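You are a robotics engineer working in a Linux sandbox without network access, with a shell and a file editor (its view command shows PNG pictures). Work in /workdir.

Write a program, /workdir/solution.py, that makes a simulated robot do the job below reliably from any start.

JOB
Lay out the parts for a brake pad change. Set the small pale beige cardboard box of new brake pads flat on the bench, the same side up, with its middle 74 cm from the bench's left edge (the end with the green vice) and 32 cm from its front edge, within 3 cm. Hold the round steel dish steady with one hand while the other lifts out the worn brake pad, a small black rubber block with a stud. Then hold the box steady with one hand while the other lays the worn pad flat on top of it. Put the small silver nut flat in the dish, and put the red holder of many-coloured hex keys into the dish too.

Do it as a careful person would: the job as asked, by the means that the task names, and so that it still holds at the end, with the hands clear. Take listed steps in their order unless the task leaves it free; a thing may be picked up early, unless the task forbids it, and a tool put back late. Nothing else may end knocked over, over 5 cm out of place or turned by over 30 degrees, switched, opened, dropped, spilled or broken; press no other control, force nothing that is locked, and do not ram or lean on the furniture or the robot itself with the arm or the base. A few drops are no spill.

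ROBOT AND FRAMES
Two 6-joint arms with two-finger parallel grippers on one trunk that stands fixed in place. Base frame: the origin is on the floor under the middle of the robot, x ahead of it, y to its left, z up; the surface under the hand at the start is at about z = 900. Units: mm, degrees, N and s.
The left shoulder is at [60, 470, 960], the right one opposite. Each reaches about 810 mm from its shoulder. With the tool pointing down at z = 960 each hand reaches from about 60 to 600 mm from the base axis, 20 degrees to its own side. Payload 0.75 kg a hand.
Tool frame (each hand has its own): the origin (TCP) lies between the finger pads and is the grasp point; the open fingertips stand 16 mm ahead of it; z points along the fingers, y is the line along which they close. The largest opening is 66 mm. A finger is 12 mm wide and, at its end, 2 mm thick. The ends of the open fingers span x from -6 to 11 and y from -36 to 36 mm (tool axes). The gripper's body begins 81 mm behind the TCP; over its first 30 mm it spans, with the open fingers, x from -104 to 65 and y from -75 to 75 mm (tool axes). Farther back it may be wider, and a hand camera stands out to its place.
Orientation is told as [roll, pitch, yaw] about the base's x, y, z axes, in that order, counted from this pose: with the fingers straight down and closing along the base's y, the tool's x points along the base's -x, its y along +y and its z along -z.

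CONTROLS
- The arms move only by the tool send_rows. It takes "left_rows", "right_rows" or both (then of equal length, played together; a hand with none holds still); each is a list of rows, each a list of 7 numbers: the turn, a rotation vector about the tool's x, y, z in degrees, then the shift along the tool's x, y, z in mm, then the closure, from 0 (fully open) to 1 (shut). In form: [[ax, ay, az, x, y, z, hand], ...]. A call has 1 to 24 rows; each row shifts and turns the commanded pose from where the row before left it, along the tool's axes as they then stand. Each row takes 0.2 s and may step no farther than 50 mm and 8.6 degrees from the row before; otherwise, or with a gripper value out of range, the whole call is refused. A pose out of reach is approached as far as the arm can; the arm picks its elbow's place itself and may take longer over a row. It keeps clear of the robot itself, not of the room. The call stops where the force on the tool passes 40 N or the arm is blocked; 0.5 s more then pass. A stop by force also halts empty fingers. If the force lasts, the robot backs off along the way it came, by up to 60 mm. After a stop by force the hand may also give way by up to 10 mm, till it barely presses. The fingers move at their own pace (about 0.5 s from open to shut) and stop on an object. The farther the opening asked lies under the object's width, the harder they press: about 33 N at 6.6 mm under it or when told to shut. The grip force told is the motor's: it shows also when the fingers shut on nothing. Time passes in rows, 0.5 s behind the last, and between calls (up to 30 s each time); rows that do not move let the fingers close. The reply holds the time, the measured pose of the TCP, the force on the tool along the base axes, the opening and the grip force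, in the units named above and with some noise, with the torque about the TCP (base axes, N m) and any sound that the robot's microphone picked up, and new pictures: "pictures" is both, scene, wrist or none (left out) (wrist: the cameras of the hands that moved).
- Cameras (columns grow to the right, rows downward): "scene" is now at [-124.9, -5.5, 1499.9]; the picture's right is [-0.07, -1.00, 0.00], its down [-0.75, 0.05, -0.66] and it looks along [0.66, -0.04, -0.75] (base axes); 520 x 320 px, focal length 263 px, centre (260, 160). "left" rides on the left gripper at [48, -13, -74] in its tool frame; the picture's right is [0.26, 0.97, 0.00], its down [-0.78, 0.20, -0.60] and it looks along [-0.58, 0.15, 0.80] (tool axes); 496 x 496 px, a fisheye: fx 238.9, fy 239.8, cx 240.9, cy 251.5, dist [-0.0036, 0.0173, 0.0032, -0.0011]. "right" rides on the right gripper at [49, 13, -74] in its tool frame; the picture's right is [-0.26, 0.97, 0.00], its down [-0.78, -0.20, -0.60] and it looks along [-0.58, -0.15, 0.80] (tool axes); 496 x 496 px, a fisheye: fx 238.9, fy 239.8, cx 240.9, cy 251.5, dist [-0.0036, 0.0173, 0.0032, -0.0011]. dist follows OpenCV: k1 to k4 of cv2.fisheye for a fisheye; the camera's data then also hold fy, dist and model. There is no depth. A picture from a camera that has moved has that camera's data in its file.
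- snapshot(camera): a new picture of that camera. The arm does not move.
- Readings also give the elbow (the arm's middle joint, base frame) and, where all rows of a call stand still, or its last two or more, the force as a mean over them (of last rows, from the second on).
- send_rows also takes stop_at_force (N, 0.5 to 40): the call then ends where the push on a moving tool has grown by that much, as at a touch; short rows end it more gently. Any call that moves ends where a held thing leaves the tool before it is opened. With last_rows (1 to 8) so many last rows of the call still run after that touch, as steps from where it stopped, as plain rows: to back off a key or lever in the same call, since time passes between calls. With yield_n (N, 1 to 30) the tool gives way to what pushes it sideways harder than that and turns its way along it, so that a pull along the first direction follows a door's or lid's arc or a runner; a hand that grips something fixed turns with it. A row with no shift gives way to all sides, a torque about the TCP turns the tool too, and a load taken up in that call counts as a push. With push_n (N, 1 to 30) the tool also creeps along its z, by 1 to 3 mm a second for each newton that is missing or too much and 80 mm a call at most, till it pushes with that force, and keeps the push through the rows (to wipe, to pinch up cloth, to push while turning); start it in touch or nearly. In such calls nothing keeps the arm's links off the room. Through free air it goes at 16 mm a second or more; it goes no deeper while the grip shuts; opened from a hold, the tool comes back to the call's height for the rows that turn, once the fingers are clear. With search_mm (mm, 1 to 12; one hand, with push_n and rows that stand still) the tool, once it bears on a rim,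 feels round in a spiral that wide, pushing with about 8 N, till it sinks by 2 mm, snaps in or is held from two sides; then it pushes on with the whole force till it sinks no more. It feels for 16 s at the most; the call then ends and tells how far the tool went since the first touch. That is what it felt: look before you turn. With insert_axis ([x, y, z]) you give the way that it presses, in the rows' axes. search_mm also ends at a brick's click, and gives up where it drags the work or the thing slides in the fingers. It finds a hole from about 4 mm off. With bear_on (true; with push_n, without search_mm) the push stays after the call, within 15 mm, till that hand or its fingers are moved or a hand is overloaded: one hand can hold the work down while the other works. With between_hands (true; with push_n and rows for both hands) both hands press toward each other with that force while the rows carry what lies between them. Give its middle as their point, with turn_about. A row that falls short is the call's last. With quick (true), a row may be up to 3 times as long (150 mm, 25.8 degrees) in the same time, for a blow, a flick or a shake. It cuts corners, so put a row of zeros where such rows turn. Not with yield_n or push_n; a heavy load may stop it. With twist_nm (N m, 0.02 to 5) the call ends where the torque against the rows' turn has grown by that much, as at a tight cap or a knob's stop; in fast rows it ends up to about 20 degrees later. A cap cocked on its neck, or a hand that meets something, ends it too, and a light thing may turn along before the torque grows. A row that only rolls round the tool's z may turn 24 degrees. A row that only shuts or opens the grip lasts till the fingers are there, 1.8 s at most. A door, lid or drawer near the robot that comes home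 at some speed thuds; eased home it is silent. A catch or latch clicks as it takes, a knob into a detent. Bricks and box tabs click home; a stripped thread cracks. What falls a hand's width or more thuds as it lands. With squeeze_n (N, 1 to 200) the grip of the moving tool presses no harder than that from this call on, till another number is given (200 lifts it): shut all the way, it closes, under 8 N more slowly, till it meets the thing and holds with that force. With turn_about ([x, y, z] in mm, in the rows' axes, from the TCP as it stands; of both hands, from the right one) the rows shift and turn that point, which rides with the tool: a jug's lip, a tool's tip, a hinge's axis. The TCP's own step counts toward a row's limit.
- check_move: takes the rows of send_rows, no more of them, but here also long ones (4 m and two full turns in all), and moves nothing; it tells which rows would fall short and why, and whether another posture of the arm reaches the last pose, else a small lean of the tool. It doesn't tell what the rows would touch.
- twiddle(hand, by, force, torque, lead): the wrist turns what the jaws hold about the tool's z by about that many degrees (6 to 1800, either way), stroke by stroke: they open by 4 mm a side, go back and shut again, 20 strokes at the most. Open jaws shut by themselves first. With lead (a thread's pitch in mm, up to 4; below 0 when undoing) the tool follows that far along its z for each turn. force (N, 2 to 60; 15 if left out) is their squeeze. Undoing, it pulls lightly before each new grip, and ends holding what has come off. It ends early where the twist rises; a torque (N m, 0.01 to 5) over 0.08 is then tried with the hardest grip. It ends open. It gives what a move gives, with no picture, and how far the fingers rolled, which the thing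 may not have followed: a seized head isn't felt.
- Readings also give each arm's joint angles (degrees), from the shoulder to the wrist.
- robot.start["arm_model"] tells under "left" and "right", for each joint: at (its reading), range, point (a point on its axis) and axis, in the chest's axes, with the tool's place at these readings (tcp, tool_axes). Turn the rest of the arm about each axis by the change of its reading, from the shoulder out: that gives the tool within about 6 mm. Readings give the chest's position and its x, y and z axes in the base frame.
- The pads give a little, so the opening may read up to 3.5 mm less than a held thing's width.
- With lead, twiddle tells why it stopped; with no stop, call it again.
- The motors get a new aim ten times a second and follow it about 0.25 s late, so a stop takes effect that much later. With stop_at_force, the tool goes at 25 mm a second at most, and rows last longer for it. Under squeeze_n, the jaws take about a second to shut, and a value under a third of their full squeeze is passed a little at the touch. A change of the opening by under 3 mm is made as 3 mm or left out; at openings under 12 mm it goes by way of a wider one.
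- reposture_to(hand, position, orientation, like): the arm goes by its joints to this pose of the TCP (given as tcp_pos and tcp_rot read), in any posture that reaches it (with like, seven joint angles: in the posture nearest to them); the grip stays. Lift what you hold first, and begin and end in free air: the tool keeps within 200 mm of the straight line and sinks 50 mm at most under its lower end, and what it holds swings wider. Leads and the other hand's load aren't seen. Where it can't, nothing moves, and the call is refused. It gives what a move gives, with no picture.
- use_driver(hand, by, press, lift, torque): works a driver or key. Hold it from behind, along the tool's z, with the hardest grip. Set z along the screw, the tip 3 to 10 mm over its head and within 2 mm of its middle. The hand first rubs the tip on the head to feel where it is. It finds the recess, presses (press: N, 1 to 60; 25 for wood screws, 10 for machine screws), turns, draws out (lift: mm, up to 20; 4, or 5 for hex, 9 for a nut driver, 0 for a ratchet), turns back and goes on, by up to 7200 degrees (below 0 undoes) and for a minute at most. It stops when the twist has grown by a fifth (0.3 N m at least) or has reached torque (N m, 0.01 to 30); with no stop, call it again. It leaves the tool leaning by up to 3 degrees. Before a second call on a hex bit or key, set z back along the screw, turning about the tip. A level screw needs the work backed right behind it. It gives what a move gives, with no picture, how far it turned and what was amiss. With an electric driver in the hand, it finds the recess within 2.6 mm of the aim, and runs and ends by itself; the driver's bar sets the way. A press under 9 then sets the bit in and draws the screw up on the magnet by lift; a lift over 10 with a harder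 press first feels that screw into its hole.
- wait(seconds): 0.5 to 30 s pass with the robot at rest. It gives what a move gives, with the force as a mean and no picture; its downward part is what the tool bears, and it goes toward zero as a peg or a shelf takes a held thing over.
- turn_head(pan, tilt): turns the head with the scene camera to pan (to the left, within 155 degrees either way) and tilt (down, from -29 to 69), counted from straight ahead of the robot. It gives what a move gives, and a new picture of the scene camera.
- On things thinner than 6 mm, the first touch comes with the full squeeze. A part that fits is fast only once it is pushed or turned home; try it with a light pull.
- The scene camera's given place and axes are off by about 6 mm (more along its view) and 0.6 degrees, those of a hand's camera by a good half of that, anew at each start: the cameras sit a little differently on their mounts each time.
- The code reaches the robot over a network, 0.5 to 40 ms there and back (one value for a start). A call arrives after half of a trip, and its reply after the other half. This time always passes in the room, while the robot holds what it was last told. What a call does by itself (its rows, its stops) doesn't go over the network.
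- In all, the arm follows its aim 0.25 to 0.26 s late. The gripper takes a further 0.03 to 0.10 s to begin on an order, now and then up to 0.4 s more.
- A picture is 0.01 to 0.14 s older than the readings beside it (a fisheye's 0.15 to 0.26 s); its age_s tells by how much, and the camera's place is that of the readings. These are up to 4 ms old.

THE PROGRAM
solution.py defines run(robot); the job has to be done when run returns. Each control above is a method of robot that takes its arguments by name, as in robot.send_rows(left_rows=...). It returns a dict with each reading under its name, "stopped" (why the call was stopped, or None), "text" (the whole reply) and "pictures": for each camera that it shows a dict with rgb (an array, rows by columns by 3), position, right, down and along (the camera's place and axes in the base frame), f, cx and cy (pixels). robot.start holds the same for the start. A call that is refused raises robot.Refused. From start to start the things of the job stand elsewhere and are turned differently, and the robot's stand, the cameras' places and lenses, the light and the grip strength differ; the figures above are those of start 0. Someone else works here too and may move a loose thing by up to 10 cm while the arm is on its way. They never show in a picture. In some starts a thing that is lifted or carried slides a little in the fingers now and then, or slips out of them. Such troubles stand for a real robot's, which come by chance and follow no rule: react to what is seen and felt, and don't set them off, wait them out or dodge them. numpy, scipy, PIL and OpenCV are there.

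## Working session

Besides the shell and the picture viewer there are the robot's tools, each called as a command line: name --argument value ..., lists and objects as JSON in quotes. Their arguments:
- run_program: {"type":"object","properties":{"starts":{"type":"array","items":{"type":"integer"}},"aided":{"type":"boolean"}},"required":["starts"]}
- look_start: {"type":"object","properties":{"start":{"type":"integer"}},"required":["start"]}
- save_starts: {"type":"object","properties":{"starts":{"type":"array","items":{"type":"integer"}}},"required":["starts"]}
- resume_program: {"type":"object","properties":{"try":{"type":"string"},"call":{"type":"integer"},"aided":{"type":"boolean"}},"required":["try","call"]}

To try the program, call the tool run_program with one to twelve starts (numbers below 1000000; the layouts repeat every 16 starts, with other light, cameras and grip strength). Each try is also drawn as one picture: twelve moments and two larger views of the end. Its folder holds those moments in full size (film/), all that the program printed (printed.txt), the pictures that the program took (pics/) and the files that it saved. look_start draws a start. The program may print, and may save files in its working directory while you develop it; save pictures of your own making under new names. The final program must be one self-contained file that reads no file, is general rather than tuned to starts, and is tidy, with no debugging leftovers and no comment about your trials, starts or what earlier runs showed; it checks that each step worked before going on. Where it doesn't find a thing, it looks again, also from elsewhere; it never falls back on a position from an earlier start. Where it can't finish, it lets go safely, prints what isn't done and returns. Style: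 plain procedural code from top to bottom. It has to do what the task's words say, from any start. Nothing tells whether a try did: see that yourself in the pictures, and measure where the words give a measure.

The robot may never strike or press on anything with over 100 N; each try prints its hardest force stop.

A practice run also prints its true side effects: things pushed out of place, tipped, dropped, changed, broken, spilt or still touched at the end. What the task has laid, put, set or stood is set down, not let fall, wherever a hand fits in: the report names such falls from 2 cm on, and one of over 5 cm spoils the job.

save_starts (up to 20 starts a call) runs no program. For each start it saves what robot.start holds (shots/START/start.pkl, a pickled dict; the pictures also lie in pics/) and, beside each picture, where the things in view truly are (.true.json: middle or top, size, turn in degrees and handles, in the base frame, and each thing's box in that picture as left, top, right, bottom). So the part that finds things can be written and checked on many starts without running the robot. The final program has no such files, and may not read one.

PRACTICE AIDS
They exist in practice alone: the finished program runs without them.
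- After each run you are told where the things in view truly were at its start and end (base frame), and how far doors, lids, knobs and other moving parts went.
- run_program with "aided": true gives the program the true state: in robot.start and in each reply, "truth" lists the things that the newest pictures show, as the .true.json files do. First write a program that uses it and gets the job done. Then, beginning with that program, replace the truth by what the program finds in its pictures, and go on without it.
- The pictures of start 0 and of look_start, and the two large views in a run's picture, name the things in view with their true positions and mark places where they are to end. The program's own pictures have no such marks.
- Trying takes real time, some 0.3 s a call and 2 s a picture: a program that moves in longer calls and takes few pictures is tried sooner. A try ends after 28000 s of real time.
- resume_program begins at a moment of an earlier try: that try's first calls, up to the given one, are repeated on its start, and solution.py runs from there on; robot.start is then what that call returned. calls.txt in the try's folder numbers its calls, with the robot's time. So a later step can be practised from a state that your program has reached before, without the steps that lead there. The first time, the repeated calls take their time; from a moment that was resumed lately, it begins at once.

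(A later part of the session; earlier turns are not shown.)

View /tmp/w_left.png

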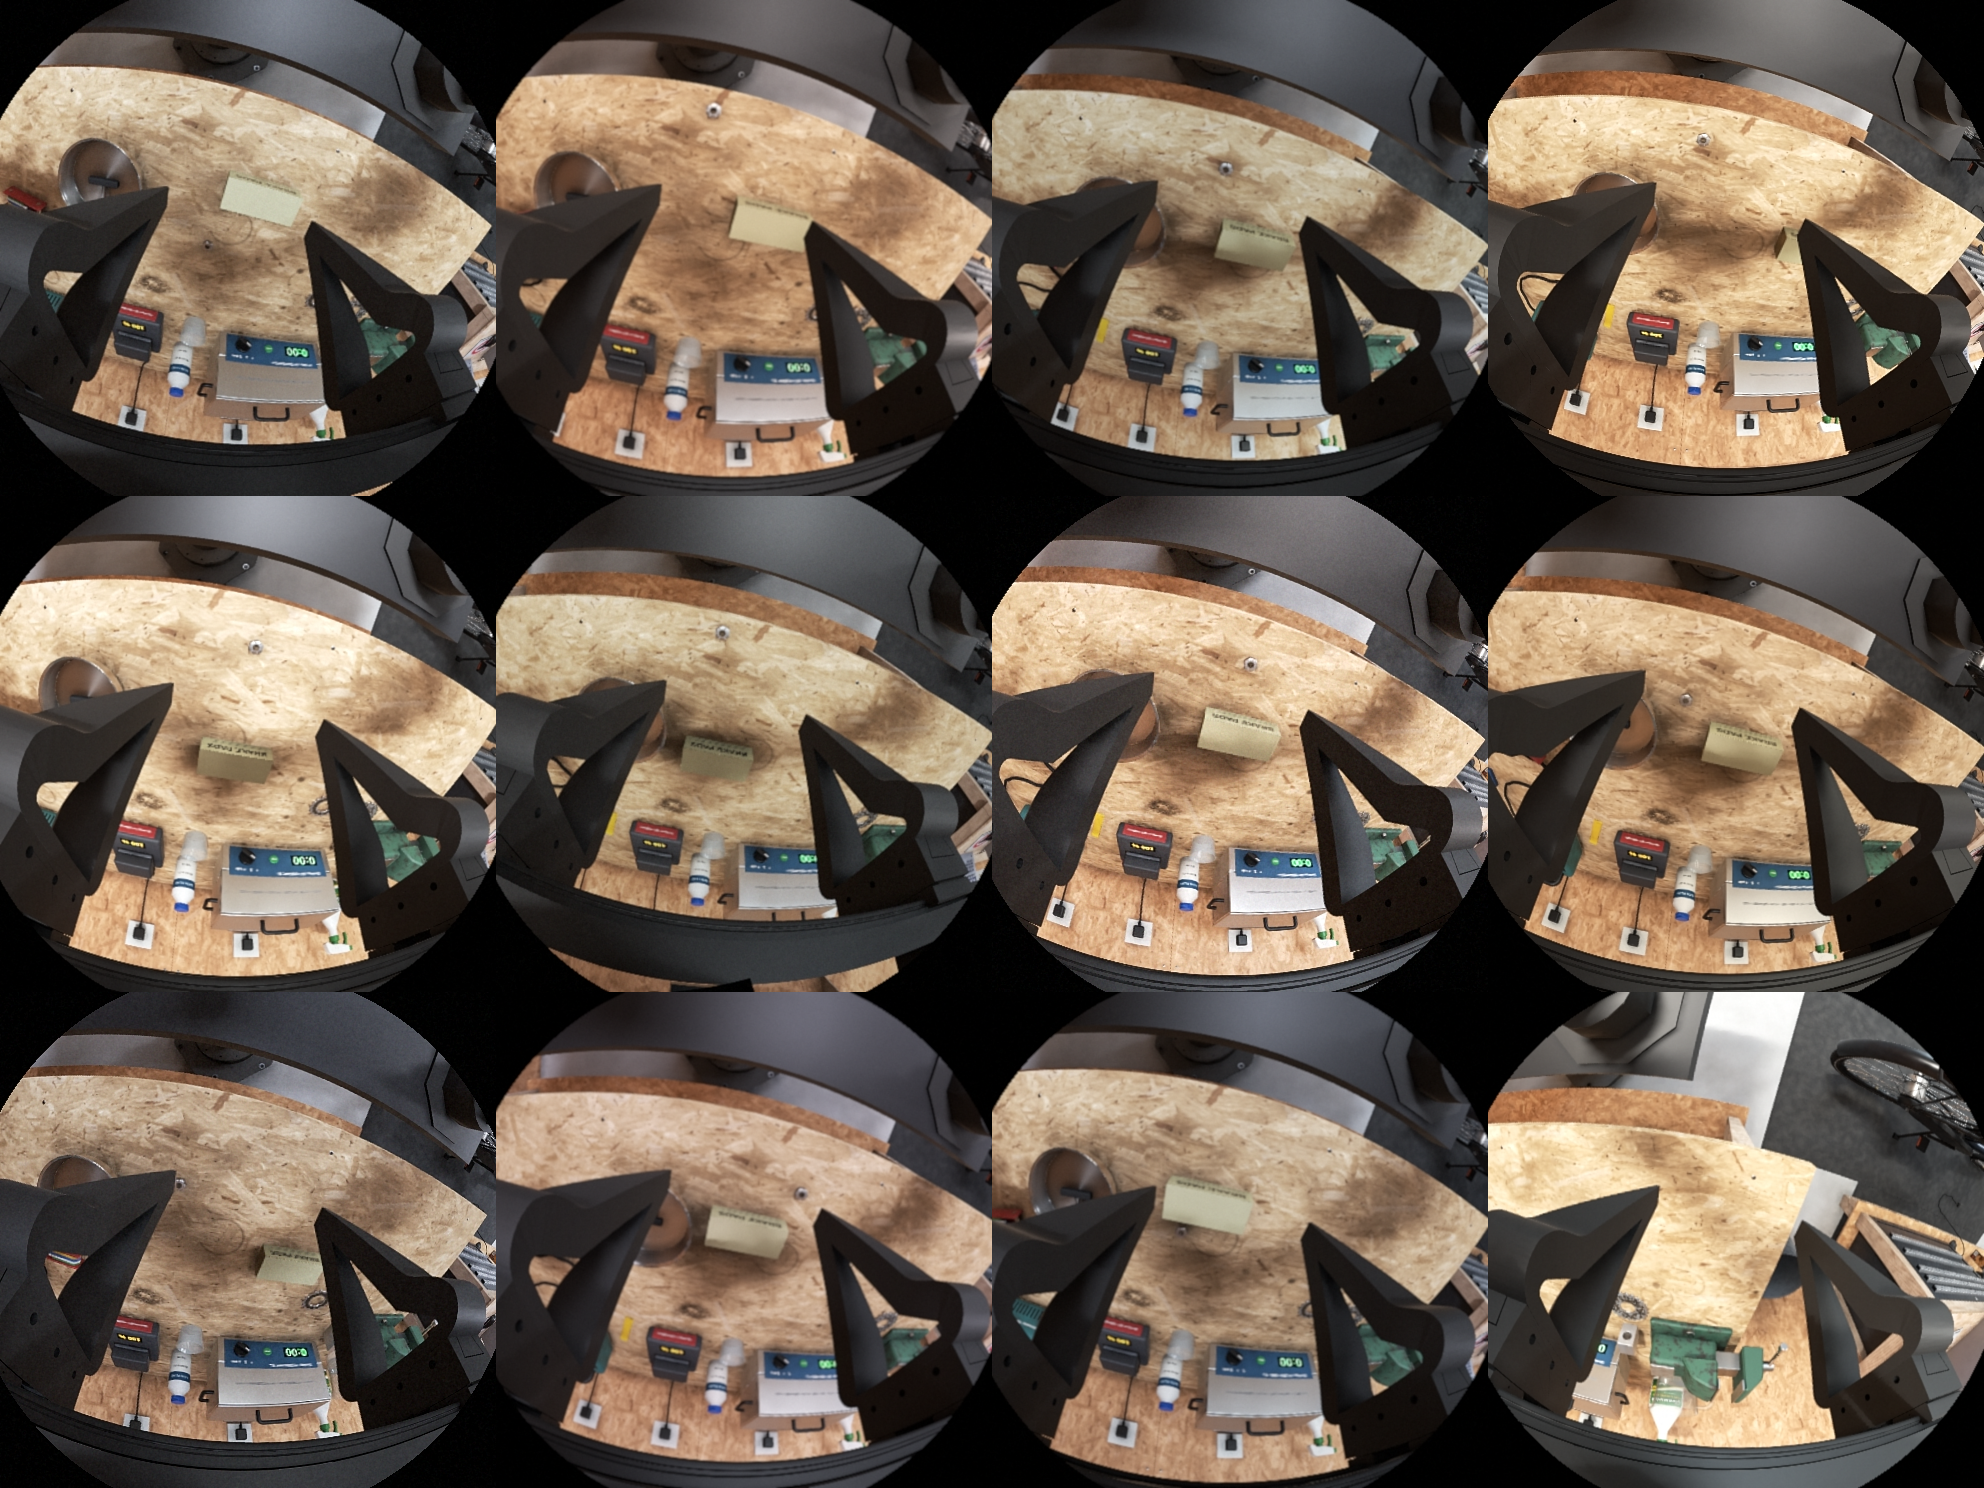

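View /workdir/runs/002_start8/pics/000_scene.png

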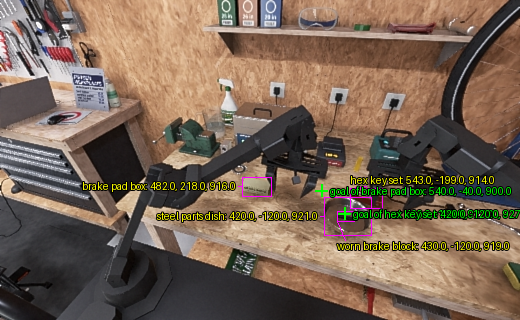

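View /workdir/runs/003_start14/pics/000_right.png

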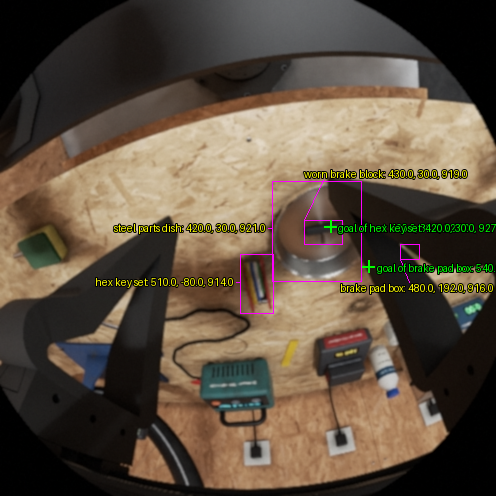

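View /workdir/runs/002_start8/pics/000_left.png

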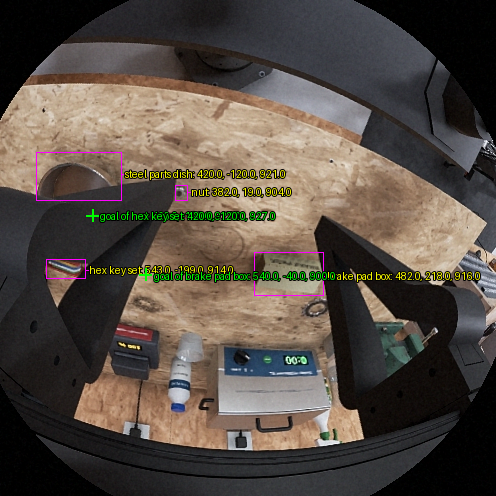

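```bash
mkdir -p /workdir/dev && cd /workdir/dev && cat > base.py <<'EOF'
import math, pickle
import numpy as np, cv2
from scipy.spatial.transform import Rotation as Rot
DOWN=np.diag([-1.,1.,-1.])
SH={'left':np.array([60,470,960.]),'right':np.array([60,-470,960.])}
S={'cmd':{}, 'grip':{'left':0.,'right':0.}, 'last':None}
LOG=[]
def readpose(r,h):
    return Rot.from_euler('xyz',r[h+'_tcp_rot'],degrees=True).as_matrix()@DOWN, np.array(r[h+'_tcp_pos'],float)
def init(robot):
    S['robot']=robot; S['last']=robot.start
    for h in SH: S['cmd'][h]=readpose(robot.start,h)
    LOG.append(('start',robot.start,dict(S['cmd'])))
def rec(tag,r):
    if 'left_tcp_pos' in r: S['last']=r
    LOG.append((tag,r,dict(S['cmd'])))
    return r
def dump(): pickle.dump(LOG,open('log.pkl','wb'))
def orient(az,tilt,roll=0):
    # fingers lean by tilt toward azimuth az; roll about the fingers
    return Rot.from_euler('ZY',[az,-tilt],degrees=True).as_matrix()@DOWN@Rot.from_euler('z',roll,degrees=True).as_matrix()
def azim(h,p): return math.degrees(math.atan2(p[1]-SH[h][1],p[0]-SH[h][0]))
def rows_to(h,R,p,n,grip):
    R0,p0=S['cmd'][h]
    w=Rot.from_matrix(R0.T@R).as_rotvec()
    rows=[];Rk=R0
    for k in range(n):
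        d=Rk.T@(p-p0)/n
        rows.append([float(v) for v in (*np.degrees(w/n),*d,grip)])
        Rk=Rk@Rot.from_rotvec(w/n).as_matrix()
    return rows
def move(targets,step=40,turn=8,tag='',hold=0,**kw):
    n=1
    for h,(R,p) in targets.items():
        R0,p0=S['cmd'][h]
        n=max(n,math.ceil(np.linalg.norm(p-p0)/step),math.ceil(np.degrees(Rot.from_matrix(R0.T@R).magnitude())/turn))
    rows={h:rows_to(h,R,np.array(p,float),n,S['grip'][h])+[[0,0,0,0,0,0,S['grip'][h]]]*hold for h,(R,p) in targets.items()}
    n+=hold
    pics=kw.pop('pictures','none')
    for i in range(0,n,24):
        r=S['robot'].send_rows(**{h+'_rows':v[i:i+24] for h,v in rows.items()},pictures=pics if i+24>=n else 'none',**kw)
    for h,(R,p) in targets.items(): S['cmd'][h]=(R,np.array(p,float))
    rec(tag,r)
    for h,(R,p) in targets.items():
        Rm,pm=readpose(r,h)
        print(tag,h,'t',r['t'],'cmd',np.round(p,1),'err',np.round(pm-p,1),'roterr',np.round(np.degrees(Rot.from_matrix(Rm@R.T).as_rotvec()),1),'F',r[h+'_contact_force'],'w',r[h+'_width'],'q',r[h+'_joint angles'],'stop',r['stopped'])
    return r
def truth():
    d={}
    t=S['robot'].start['truth']
    return t
EOF
cat > e1.py <<'EOF'
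def run(robot):
    init(robot)
    print(robot.start['truth'])
    try:
        P={'left':np.array([300,470,1150.]),'right':np.array([300,-470,1150.])}
        r=move({h:(orient(0,0),P[h]) for h in P},tag='park',pictures='wrist')
        print(r['text']); print(r.keys())
        r=move({h:(orient(0,0),P[h]) for h in P},tag='park2')
        r=move({h:(orient(0,0),P[h]) for h in P},tag='park3')
        r=rec('head',robot.turn_head(pan=0,tilt=50)); print(r['text'])
        r=rec('head',robot.turn_head(pan=45,tilt=42))
        r=rec('head',robot.turn_head(pan=0,tilt=50))
        for name,h,p in [('box','left',(390,223,932)),('nut','left',(504,166,908)),('dish','right',(420,-20,930)),('key','right',(502,-220,928))]:
            p=np.array(p,float)
            R=orient(azim(h,p),25)
            for d in (160,90,45):
                r=move({h:(R,p-R[:,2]*d)},tag=f'{name}{d}',pictures='both' if d==45 else 'wrist',hold=2)
            r=move({h:(R,p-R[:,2]*160)},tag='up')
            if name in('nut','key'): move({h:(orient(0,0),P[h])},tag='park')
        r=rec('snap',robot.snapshot(camera='left')); print(r['text'], r.keys())
        r=robot.check_move(left_rows=[[0,0,0,-500,0,0,0]]); print(r)
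    finally:
        dump()
EOF
cat base.py e1.py > ../solution.py
```

```text
(no output)
```

run_program --starts '[0]' --aided true

```text
start 0: the program ran to its end; ended at 37 s after 26 calls; force stops 0; side effects: none; picture: runs/004_start0/film.png
truly, at the start (base frame, mm): brake pad box middle [390.0, 223.0, 916.0], turned -90.0 degrees; service bench top top [680.0, -100.0, 900.0], turned -90.0 degrees; steel parts dish middle [420.0, -20.0, 921.0], turned -90.0 degrees; worn brake block middle [430.0, -20.0, 919.0], turned -90.0 degrees; nut middle [504.0, 166.0, 904.0], turned 13.0 degrees; hex key set middle [502.0, -220.0, 914.0], turned 77.0 degrees; sponge middle [350.0, -500.0, 916.0]
truly, at the end (base frame, mm): brake pad box middle [414.0, 275.0, 916.0], turned -90.0 degrees; service bench top top [680.0, -100.0, 900.0], turned -90.0 degrees; steel parts dish middle [420.0, -20.0, 921.0], turned -90.0 degrees; worn brake block middle [430.0, -20.0, 919.0], turned -90.0 degrees; hex key set middle [502.0, -220.0, 914.0], turned 77.0 degrees; sponge middle [350.0, -500.0, 916.0]; bolt middle [350.0, -600.0, 909.0], turned -90.0 degrees; axle nut spanner middle [573.0, -514.0, 903.0], turned -28.0 degrees; inflator chuck middle [577.0, -386.0, 911.0], turned 90.0 degrees; small sprocket middle [580.0, 430.0, 901.0], turned -90.0 degrees; gauge zero key middle [675.0, -427.0, 1087.0], slid to -0.0 (shut 0.0, open 2.0); large sprocket middle [600.0, 540.0, 901.0], turned -90.0 degrees; chain guard plate middle [570.0, -741.0, 906.0], turned -90.0 degrees
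truly, parts that move: gauge zero key slides from 0 (shut) to 2 (open) mm: -0 at the start, -0 to -0 on the way, -0 at the end; cleaner time dial turns from -50 (shut) to 50 (open) degrees: -50 at the start, -50 to -50 on the way, -50 at the end; cleaner start key slides from 0 (shut) to 2 (open) mm: -0 at the start, -0 to -0 on the way, -0 at the end; spare drill battery release button slides from 0 (shut) to 3 (open) mm: -0 at the start, -0 to -0 on the way, -0 at the end; inflator plus key slides from 0 (shut) to 2 (open) mm: -0 at the start, -0 to -0 on the way, -0 at the end; inflator start key slides from 0 (shut) to 2 (open) mm: -0 at the start, -0 to -0 on the way, -0 at the end; inflator minus key slides from 0 (shut) to 2 (open) mm: -0 at the start, -0 to -0 on the way, -0 at the end
.] err [ 1.2  1.7 -8.8] roterr [1.2 1.2 0.3] F [-0.2, 0.9, -8.3] w 66.0 q [-0.6, -19.5, 0.0, 94.4, 1.2, 106.4, -0.6] stop None
taken dict_keys(['stopped', 'text', 'taken', 'truth', 'pictures'])
{'stopped': None, 'text': 'left hand would fall short: row 1 (row 1: joint 5 at its end (1 is at the shoulder); short by 276.0 mm and 0.0 degrees; no clear posture reaches the last pose from here)', 'left hand would fall short': 'row 1 (row 1: joint 5 at its end (1 is at the shoulder); short by 276.0 mm and 0.0 degrees; no clear posture reaches the last pose from here)', 'truth': [{'name': 'brake pad box', 'centre': [414.0, 275.0, 916.0], 'size': [110.0, 50.0, 32.0], 'yaw': -90.0, 'tilt': 0, 'foot_top_z': [900.0, 932.0]}, {'name': 'service bench top', 'top': [680.0, -100.0, 900.0], 'size': [1720.0, 350.0], 'yaw': -90.0}, {'name': 'steel parts dish', 'centre': [420.0, -20.0, 921.0], 'size': [150.0, 146.0, 42.0], 'yaw': -90.0, 'tilt': 0, 'foot_top_z': [900.0, 942.0]}, {'name': 'worn brake block',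 'centre': [430.0, -20.0, 919.0], 'size': [55.0, 32.0, 10.0], 'yaw': -90.0, 'tilt': 0, 'foot_top_z': [914.0, 924.0]}, {'name': 'hex key set', 'centre': [502.0, -220.0, 914.0], 'size': [105.0, 36.0, 28.0], 'yaw': 77.0, 'tilt': 0, 'foot_top_z': [900.0, 928.0]}, {'name': 'sponge', 'centre': [350.0, -500.0, 916.0], 'corners': [[380.0, -545.0, 903.0], [380.0, -455.0, 903.0], [320.0, -455.0, 903.0], [320.0, -545.0, 929.0]], 'top_z': 932.0}, {'name': 'bolt', 'centre': [350.0, -600.0, 909.0], 'size': [58.0, 20.0, 17.0], 'yaw': -90.0, 'tilt': 0, 'foot_top_z': [900.0, 917.0]}, {'name': 'axle nut spanner', 'centre': [573.0, -514.0, 903.0], 'size': [33.0, 193.0, 7.0], 'yaw': -28.0, 'tilt': 0, 'foot_top_z': [899.0, 907.0]}, {'name': 'inflator chuck', 'centre': [577.0, -386.0, 911.0], 'size': [31.0, 22.0, 34.0], 'yaw': 90.0, 'tilt': 90, 'foot_top_z': [900.0, 922.0]}, {'name': 'small sprocket', 'centre': [580.0, 430.0, 901.0], 'size': [68.0, 68.0, 3.0], 'yaw': -90.0, 'tilt': 0, 'foot_top_z': [900.0, 903.0]}, {'name': 'gauge zero key', 'centre': [675.0, -427.0, 1087.0], 'handles': [[673.0, -427.0, 1087.0]], 'moves': 'slides', 'axis': [1.0, 0.0, 0.0], 'now': -0.0, 'shut_open': [0.0, 2.0]}, {'name': 'large sprocket', 'centre': [600.0, 540.0, 901.0], 'size': [92.0, 92.0, 3.0], 'yaw': -90.0, 'tilt': 0, 'foot_top_z': [900.0, 903.0]}, {'name': 'chain guard plate', 'centre': [570.0, -741.0, 906.0], 'size': [259.0, 90.0, 12.0], 'yaw': -90.0, 'tilt': 0, 'foot_top_z': [900.0, 912.0]}], 'pictures': {}}
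```

```bash
cd /workdir/runs/004_start0; ls . pics film; cut -c1-330 printed.txt; cat calls.txt | cut -c1-200
```

```text
.:
calls.txt
film
film.png
log.pkl
pics
printed.txt
solution.py

film:
00_0s.png
01_5s.png
02_7s.png
03_7s.png
04_8s.png
05_13s.png
06_19s.png
07_25s.png
08_28s.png
09_28s.png
10_34s.png
11_37s.png

pics:
000_left.json
000_left.png
000_right.json
000_right.png
000_scene.json
000_scene.png
001_left.json
001_left.png
001_right.json
001_right.png
004_scene.json
004_scene.png
005_scene.json
005_scene.png
006_scene.json
006_scene.png
007_left.json
007_left.png
008_left.json
008_left.png
009_left.json
009_left.png
009_scene.json
009_scene.png
011_left.json
011_left.png
012_left.json
012_left.png
013_left.json
013_left.png
013_scene.json
013_scene.png
016_right.json
016_right.png
018_right.json
018_right.png
019_right.json
019_right.png
019_scene.json
019_scene.png
021_right.json
021_right.png
022_right.json
022_right.png
023_right.json
023_right.png
023_scene.json
023_scene.png
026_left.json
026_left.png
[{'name': 'brake pad box', 'centre': [390.0, 223.0, 916.0], 'size': [110.0, 50.0, 32.0], 'yaw': -90.0, 'tilt': 0, 'foot_top_z': [900.0, 932.0]}, {'name': 'service bench top', 'top': [680.0, -100.0, 900.0], 'size': [1720.0, 350.0], 'yaw': -90.0}, {'name': 'steel parts dish', 'centre': [420.0, -20.0, 921.0], 'size': [150.0, 146.0,
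park left t 2.6 cmd [ 300.  470. 1150.] err [ 1.7  0.5 -3. ] roterr [-0.5  1.  -0.2] F [12.7, -0.1, 10.1] w 66.0 q [-0.5, -19.3, 0.0, 93.0, 0.5, 107.3, -0.5] stop None
park right t 2.6 cmd [ 300. -470. 1150.] err [ 2.9 -0.3 -2.8] roterr [ 0.7  0.7 -0.1] F [7.2, 0.6, 2.5] w 66.0 q [-0.7, -19.3, 0.0, 93.0, 0.7, 107.0, -0.4] stop None
t: 2.6
left_tcp_pos: [301.7, 470.5, 1147.0]
left_tcp_rot: [-0.5, 1.0, -0.2]
left_contact_force: [12.7, -0.1, 10.1]
left_ft_torque: [0.1, 0.41, 0.05]
left_width: 66.0
left_grip_force: 0.0
left_joint angles: [-0.5, -19.3, 0.0, 93.0, 0.5, 107.3, -0.5]
left_elbow: [16.9, 470.0, 1263.1]
right_tcp_pos: [302.9, -470.3, 1147.2]
right_tcp_rot: [0.7, 0.7, -0.1]
right_contact_force: [7.2, 0.6, 2.5]
right_ft_torque: [-0.07, -0.39, -0.04]
right_width: 66.0
right_grip_force: 0.2
right_joint angles: [-0.7, -19.3, 0.0, 93.0, 0.7, 107.0, -0.4]
right_elbow: [17.0, -470.0, 1262.9]
left joints allow a turn about the tool's z of: [170.0, -170.0]
right joints allow a turn about the tool's z of: [170.0, -170.0]
chest position: [0.1, -0.0, 959.9]
chest axes: [[1.0, 0.0, 0.0], [0.0, 1.0, 0.0], [0.0, 0.0, 1.0]]
head pan, tilt: [-3.8, 48.4]
dict_keys(['stopped', 'text', 't', 'left_tcp_pos', 'left_tcp_rot', 'left_contact_force', 'left_ft_torque', 'left_width', 'left_grip_force', 'left_joint angles', 'left_elbow', 'right_tcp_pos', 'right_tcp_rot', 'right_contact_force', 'right_ft_torque', 'right_width', 'right_grip_force', 'right_joint angles', 'right_elbow', "left j
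park2 left t 3.4 cmd [ 300.  470. 1150.] err [ 1.4  1.5 -2.9] roterr [-0.6  1.   0. ] F [11.5, -1.4, 9.9] w 66.0 q [-0.8, -19.3, 0.0, 93.1, 0.6, 107.3, -0.7] stop None
park2 right t 3.4 cmd [ 300. -470. 1150.] err [ 2.8 -2.1 -2.9] roterr [ 1.   0.7 -0.1] F [6.2, 0.9, 1.2] w 66.0 q [-1.3, -19.3, 0.0, 93.0, 1.0, 107.0, -0.9] stop None
park3 left t 4.1 cmd [ 300.  470. 1150.] err [ 1.3  1.5 -3. ] roterr [-0.6  1.   0. ] F [11.5, -0.9, 9.8] w 66.0 q [-0.8, -19.3, 0.0, 93.1, 0.6, 107.3, -0.7] stop None
park3 right t 4.1 cmd [ 300. -470. 1150.] err [ 2.7 -2.1 -2.8] roterr [ 1.   0.7 -0.1] F [5.1, 1.4, 0.2] w 66.0 q [-1.3, -19.3, 0.0, 93.0, 1.0, 107.0, -0.9] stop None
t: 5.2
left_tcp_pos: [301.2, 471.5, 1146.9]
left_tcp_rot: [-0.6, 1.0, 0.0]
left_contact_force: [10.6, -0.7, 8.6]
left_ft_torque: [0.06, 0.4, 0.03]
left_width: 66.0
left_grip_force: 0.2
left_joint angles: [-0.8, -19.3, 0.0, 93.1, 0.6, 107.3, -0.7]
left_elbow: [17.0, 469.1, 1262.9]
right_tcp_pos: [302.6, -472.2, 1147.3]
right_tcp_rot: [1.0, 0.7, -0.1]
right_contact_force: [6.1, 1.2, 0.2]
right_ft_torque: [-0.08, -0.31, -0.1]
right_width: 66.0
right_grip_force: 0.0
right_joint angles: [-1.3, -19.3, 0.0, 93.0, 1.0, 107.0, -0.9]
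right_elbow: [17.0, -468.9, 1262.9]
chest position: [0.1, -0.0, 959.9]
chest axes: [[1.0, 0.0, 0.0], [0.0, 1.0, 0.0], [0.0, 0.0, 1.0]]
head pan, tilt: [-0.1, 49.9]
box160 left t 10.4 cmd [ 335.9  263.5 1077. ] err [-2.1  3.2  5.1] roterr [-0.8 -0.4  0.3] F [0.0, 0.8, 7.0] w 66.0 q [36.4, -19.8, 0.0, 109.8, 0.4, 64.2, -0.1] stop None
box90 left t 11.8 cmd [ 359.5  245.8 1013.6] err [-0.6  1.   5.2] roterr [-0.7 -0.5  0.2] F [2.4, 1.5, 7.0] w 66.0 q [36.6, -12.4, 0.0, 115.3, 0.3, 51.3, -0.1] stop None
box45 left t 13.1 cmd [374.8 234.4 972.8] err [ 0.5 -0.1  6.2] roterr [-0.6 -0.4  0.1] F [-0.5, -1.7, 7.8] w 66.0 q [36.7, -6.3, 0.0, 116.9, 0.4, 43.7, -0.3] stop None
up left t 14.3 cmd [ 335.9  263.5 1077. ] err [ 1.2  0.8 -9.5] roterr [0.5 1.  0.2] F [2.1, -2.3, -8.0] w 66.0 q [36.4, -17.9, 0.0, 110.4, 0.3, 63.6, -0.3] stop None
nut160 left t 16.0 cmd [ 448.2  204.2 1053. ] err [-2.2  0.6  1.2] roterr [-0.2  0.2 -0.1] F [-11.6, 7.5, -5.6] w 66.0 q [34.3, 4.8, 0.0, 88.7, 0.4, 61.5, -0.3] stop None
nut90 left t 17.4 cmd [472.6 187.5 989.6] err [-0.4 -0.8  6.8] roterr [-0.5 -0.  -0.1] F [0.6, -0.8, 6.0] w 66.0 q [34.4, 12.2, 0.0, 90.1, 0.4, 52.5, -0.3] stop None
nut45 left t 18.7 cmd [488.3 176.7 948.8] err [-2.1  0.2  5.3] roterr [-0.3  0.2  0. ] F [-2.8, 0.6, 5.0] w 66.0 q [34.4, 17.6, 0.0, 90.4, 0.5, 47.0, -0.3] stop None
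up left t 19.8 cmd [ 448.2  204.2 1053. ] err [ -0.5   0.6 -17. ] roterr [0.8 1.8 0. ] F [1.1, -1.3, -7.9] w 66.0 q [34.2, 6.5, 0.0, 89.5, 0.5, 60.9, -0.3] stop None
park left t 22.0 cmd [ 300.  470. 1150.] err [ 0.3 -0.3 -8.7] roterr [-1.1  0.9 -0.2] F [2.5, -0.8, -7.8] w 66.0 q [-0.8, -19.9, 0.0, 94.7, 1.1, 106.1, -0.7] stop None
dish160 right t 25.1 cmd [ 377.8  -72.8 1075. ] err [-1.2 -4.4  1.3] roterr [-0.1  0.5 -0.3] F [-11.1, -12.9, -6.2] w 66.0 q [51.0, 12.2, 0.0, 74.4, 0.4, 68.8, -0.1] stop None
dish90 right t 26.4 cmd [ 396.2  -49.7 1011.6] err [2.8 0.  5.5] roterr [ 0.6 -0.  -0.2] F [2.5, 3.1, 6.4] w 66.0 q [51.0, 19.2, 0.0, 75.8, 0.5, 59.5, -0.3] stop None
dish45 right t 27.8 cmd [408.1 -34.9 970.8] err [ 2.1 -0.4  4.6] roterr [ 0.5  0.  -0.1] F [1.9, 1.7, 6.4] w 66.0 q [51.0, 24.3, 0.0, 75.9, 0.5, 54.5, -0.4] stop None
up right t 29.0 cmd [ 377.8  -72.8 1075. ] err [  2.4   1.2 -16.4] roterr [-1.1  1.3  0. ] F [-0.8, -1.0, -9.4] w 66.0 q [51.0, 14.4, 0.0, 74.3, 0.6, 68.0, -0.4] stop None
key160 right t 30.9 cmd [ 443.1 -253.3 1073. ] err [ 2.2  1.  -6.9] roterr [0.  1.1 0.2] F [8.9, 6.3, 0.4] w 66.0 q [29.2, 0.4, 0.0, 91.8, 0.8, 63.9, -0.6] stop None
key90 right t 32.3 cmd [ 468.9 -238.7 1009.6] err [ 0.  -0.4  7.3] roterr [ 0.7 -0.2 -0.1] F [2.7, -0.1, 6.6] w 66.0 q [29.2, 5.7, 0.0, 95.0, 0.8, 54.0, -0.5] stop None
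key45 right t 33.6 cmd [ 485.4 -229.4  968.8] err [ 0.4 -0.6  6.7] roterr [ 0.6  0.  -0.1] F [0.2, 0.6, 5.4] w 66.0 q [29.2, 11.1, 0.0, 95.7, 0.8, 48.0, -0.5] stop None
up right t 34.8 cmd [ 443.1 -253.3 1073. ] err [  2.    1.8 -15.2] roterr [-0.4  1.8 -0. ] F [-1.1, -1.9, -8.3] w 66.0 q [29.3, 0.9, 0.0, 92.5, 0.6, 63.3, -0.2] stop None
park right t 36.7 cmd [ 300. -470. 1150.] err [ 1.2  1.7 -8.8] roterr [1.2 1.2 0.3] F [-0.2, 0.9, -8.3] w 66.0 q [-0.6, -19.5, 0.0, 94.4, 1.2, 106.4, -0.6] stop None
taken dict_keys(['stopped', 'text', 'taken', 'truth', 'pictures'])
{'stopped': None, 'text': 'left hand would fall short: row 1 (row 1: joint 5 at its end (1 is at the shoulder); short by 276.0 mm and 0.0 degrees; no clear posture reaches the last pose from here)', 'left hand would fall short': 'row 1 (row 1: joint 5 at its end (1 is at the shoulder); short by 276.0 mm and 0.0 degrees; no clear
1 2.6 s send_rows
2 3.4 s send_rows
3 4.1 s send_rows
4 5.2 s turn_head
5 6.7 s turn_head
6 8.2 s turn_head
7 10.4 s send_rows
8 11.8 s send_rows
9 13.1 s send_rows
10 14.3 s send_rows
11 16.0 s send_rows
12 17.4 s send_rows
13 18.7 s send_rows
14 19.8 s send_rows
15 22.0 s send_rows
16 25.1 s send_rows
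17 26.4 s send_rows
18 27.8 s send_rows
19 29.0 s send_rows
20 30.9 s send_rows
21 32.3 s send_rows
22 33.6 s send_rows
23 34.8 s send_rows
24 36.7 s send_rows
25 36.7 s snapshot
26 36.8 s check_move
```

View /workdir/runs/004_start0/film.png

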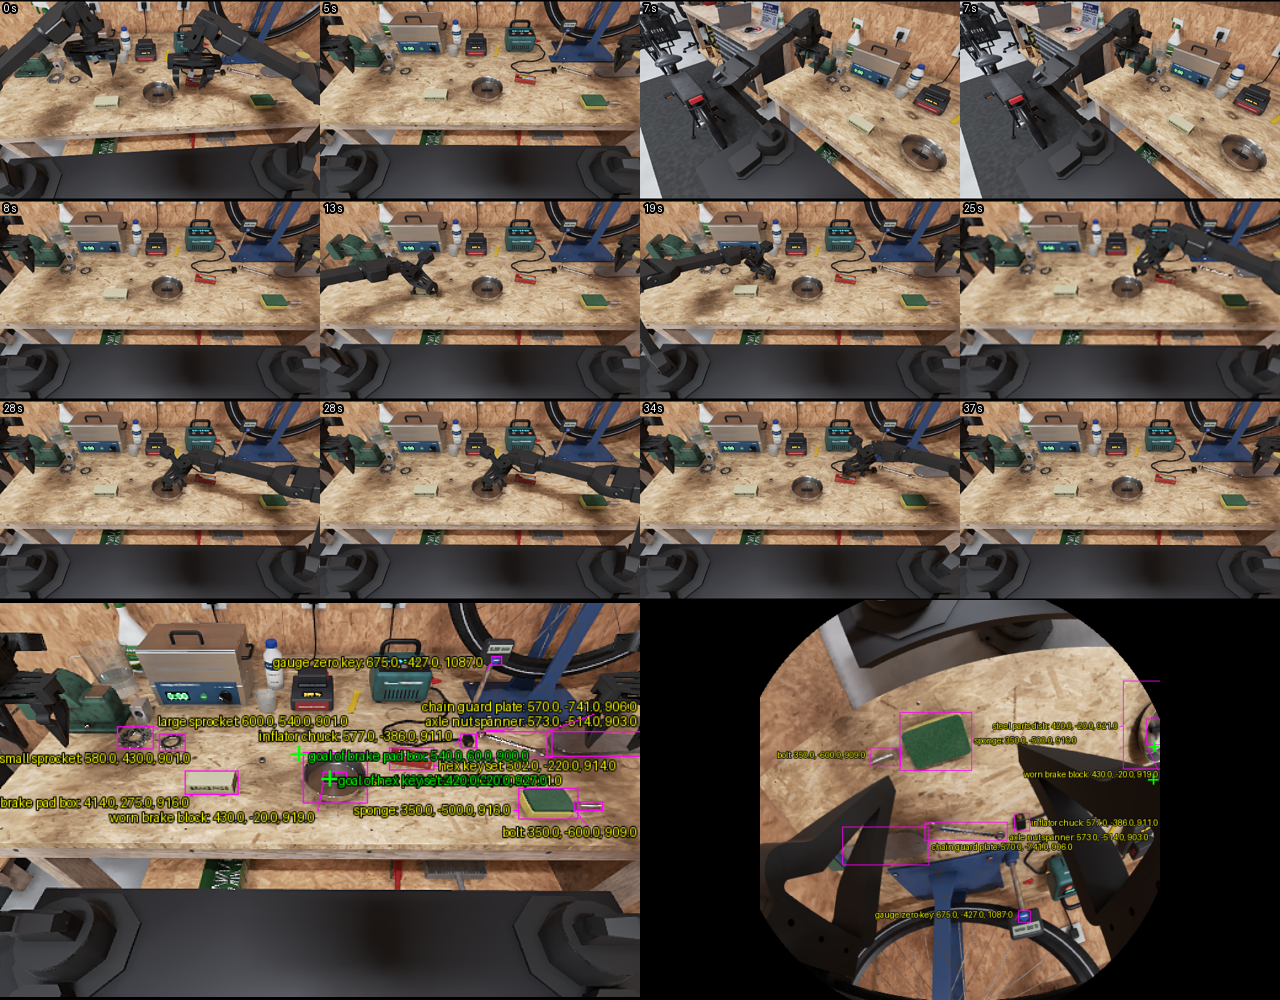

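```bash
cd /workdir; cat > dev/mont.py <<'EOF'
import sys
from PIL import Image, ImageDraw
out=sys.argv[1]; cols=int(sys.argv[2]); sc=float(sys.argv[3]); fs=sys.argv[4:]
ims=[Image.open(f).convert('RGB') for f in fs]
w=int(max(i.width for i in ims)*sc); h=int(max(i.height for i in ims)*sc)
W=Image.new('RGB',(w*cols,h*((len(ims)+cols-1)//cols)))
for k,(im,f) in enumerate(zip(ims,fs)):
    im=im.resize((int(im.width*sc),int(im.height*sc)),Image.LANCZOS)
    ImageDraw.Draw(im).text((3,3),'/'.join(f.split('/')[-3:]).replace('/pics',''),fill=(0,255,255))
    W.paste(im,((k%cols)*w,(k//cols)*h))
W.save(out)
EOF
cd runs/004_start0/pics; python3 /workdir/dev/mont.py /tmp/a.png 4 1 007_left.png 011_left.png 016_right.png 021_right.png 008_left.png 012_left.png 018_right.png 022_right.png 009_left.png 013_left.png 019_right.png 023_right.png;  python3 /workdir/dev/mont.py /tmp/b.png 1 2.5 004_scene.png 005_scene.png
```

```text
(no output)
```

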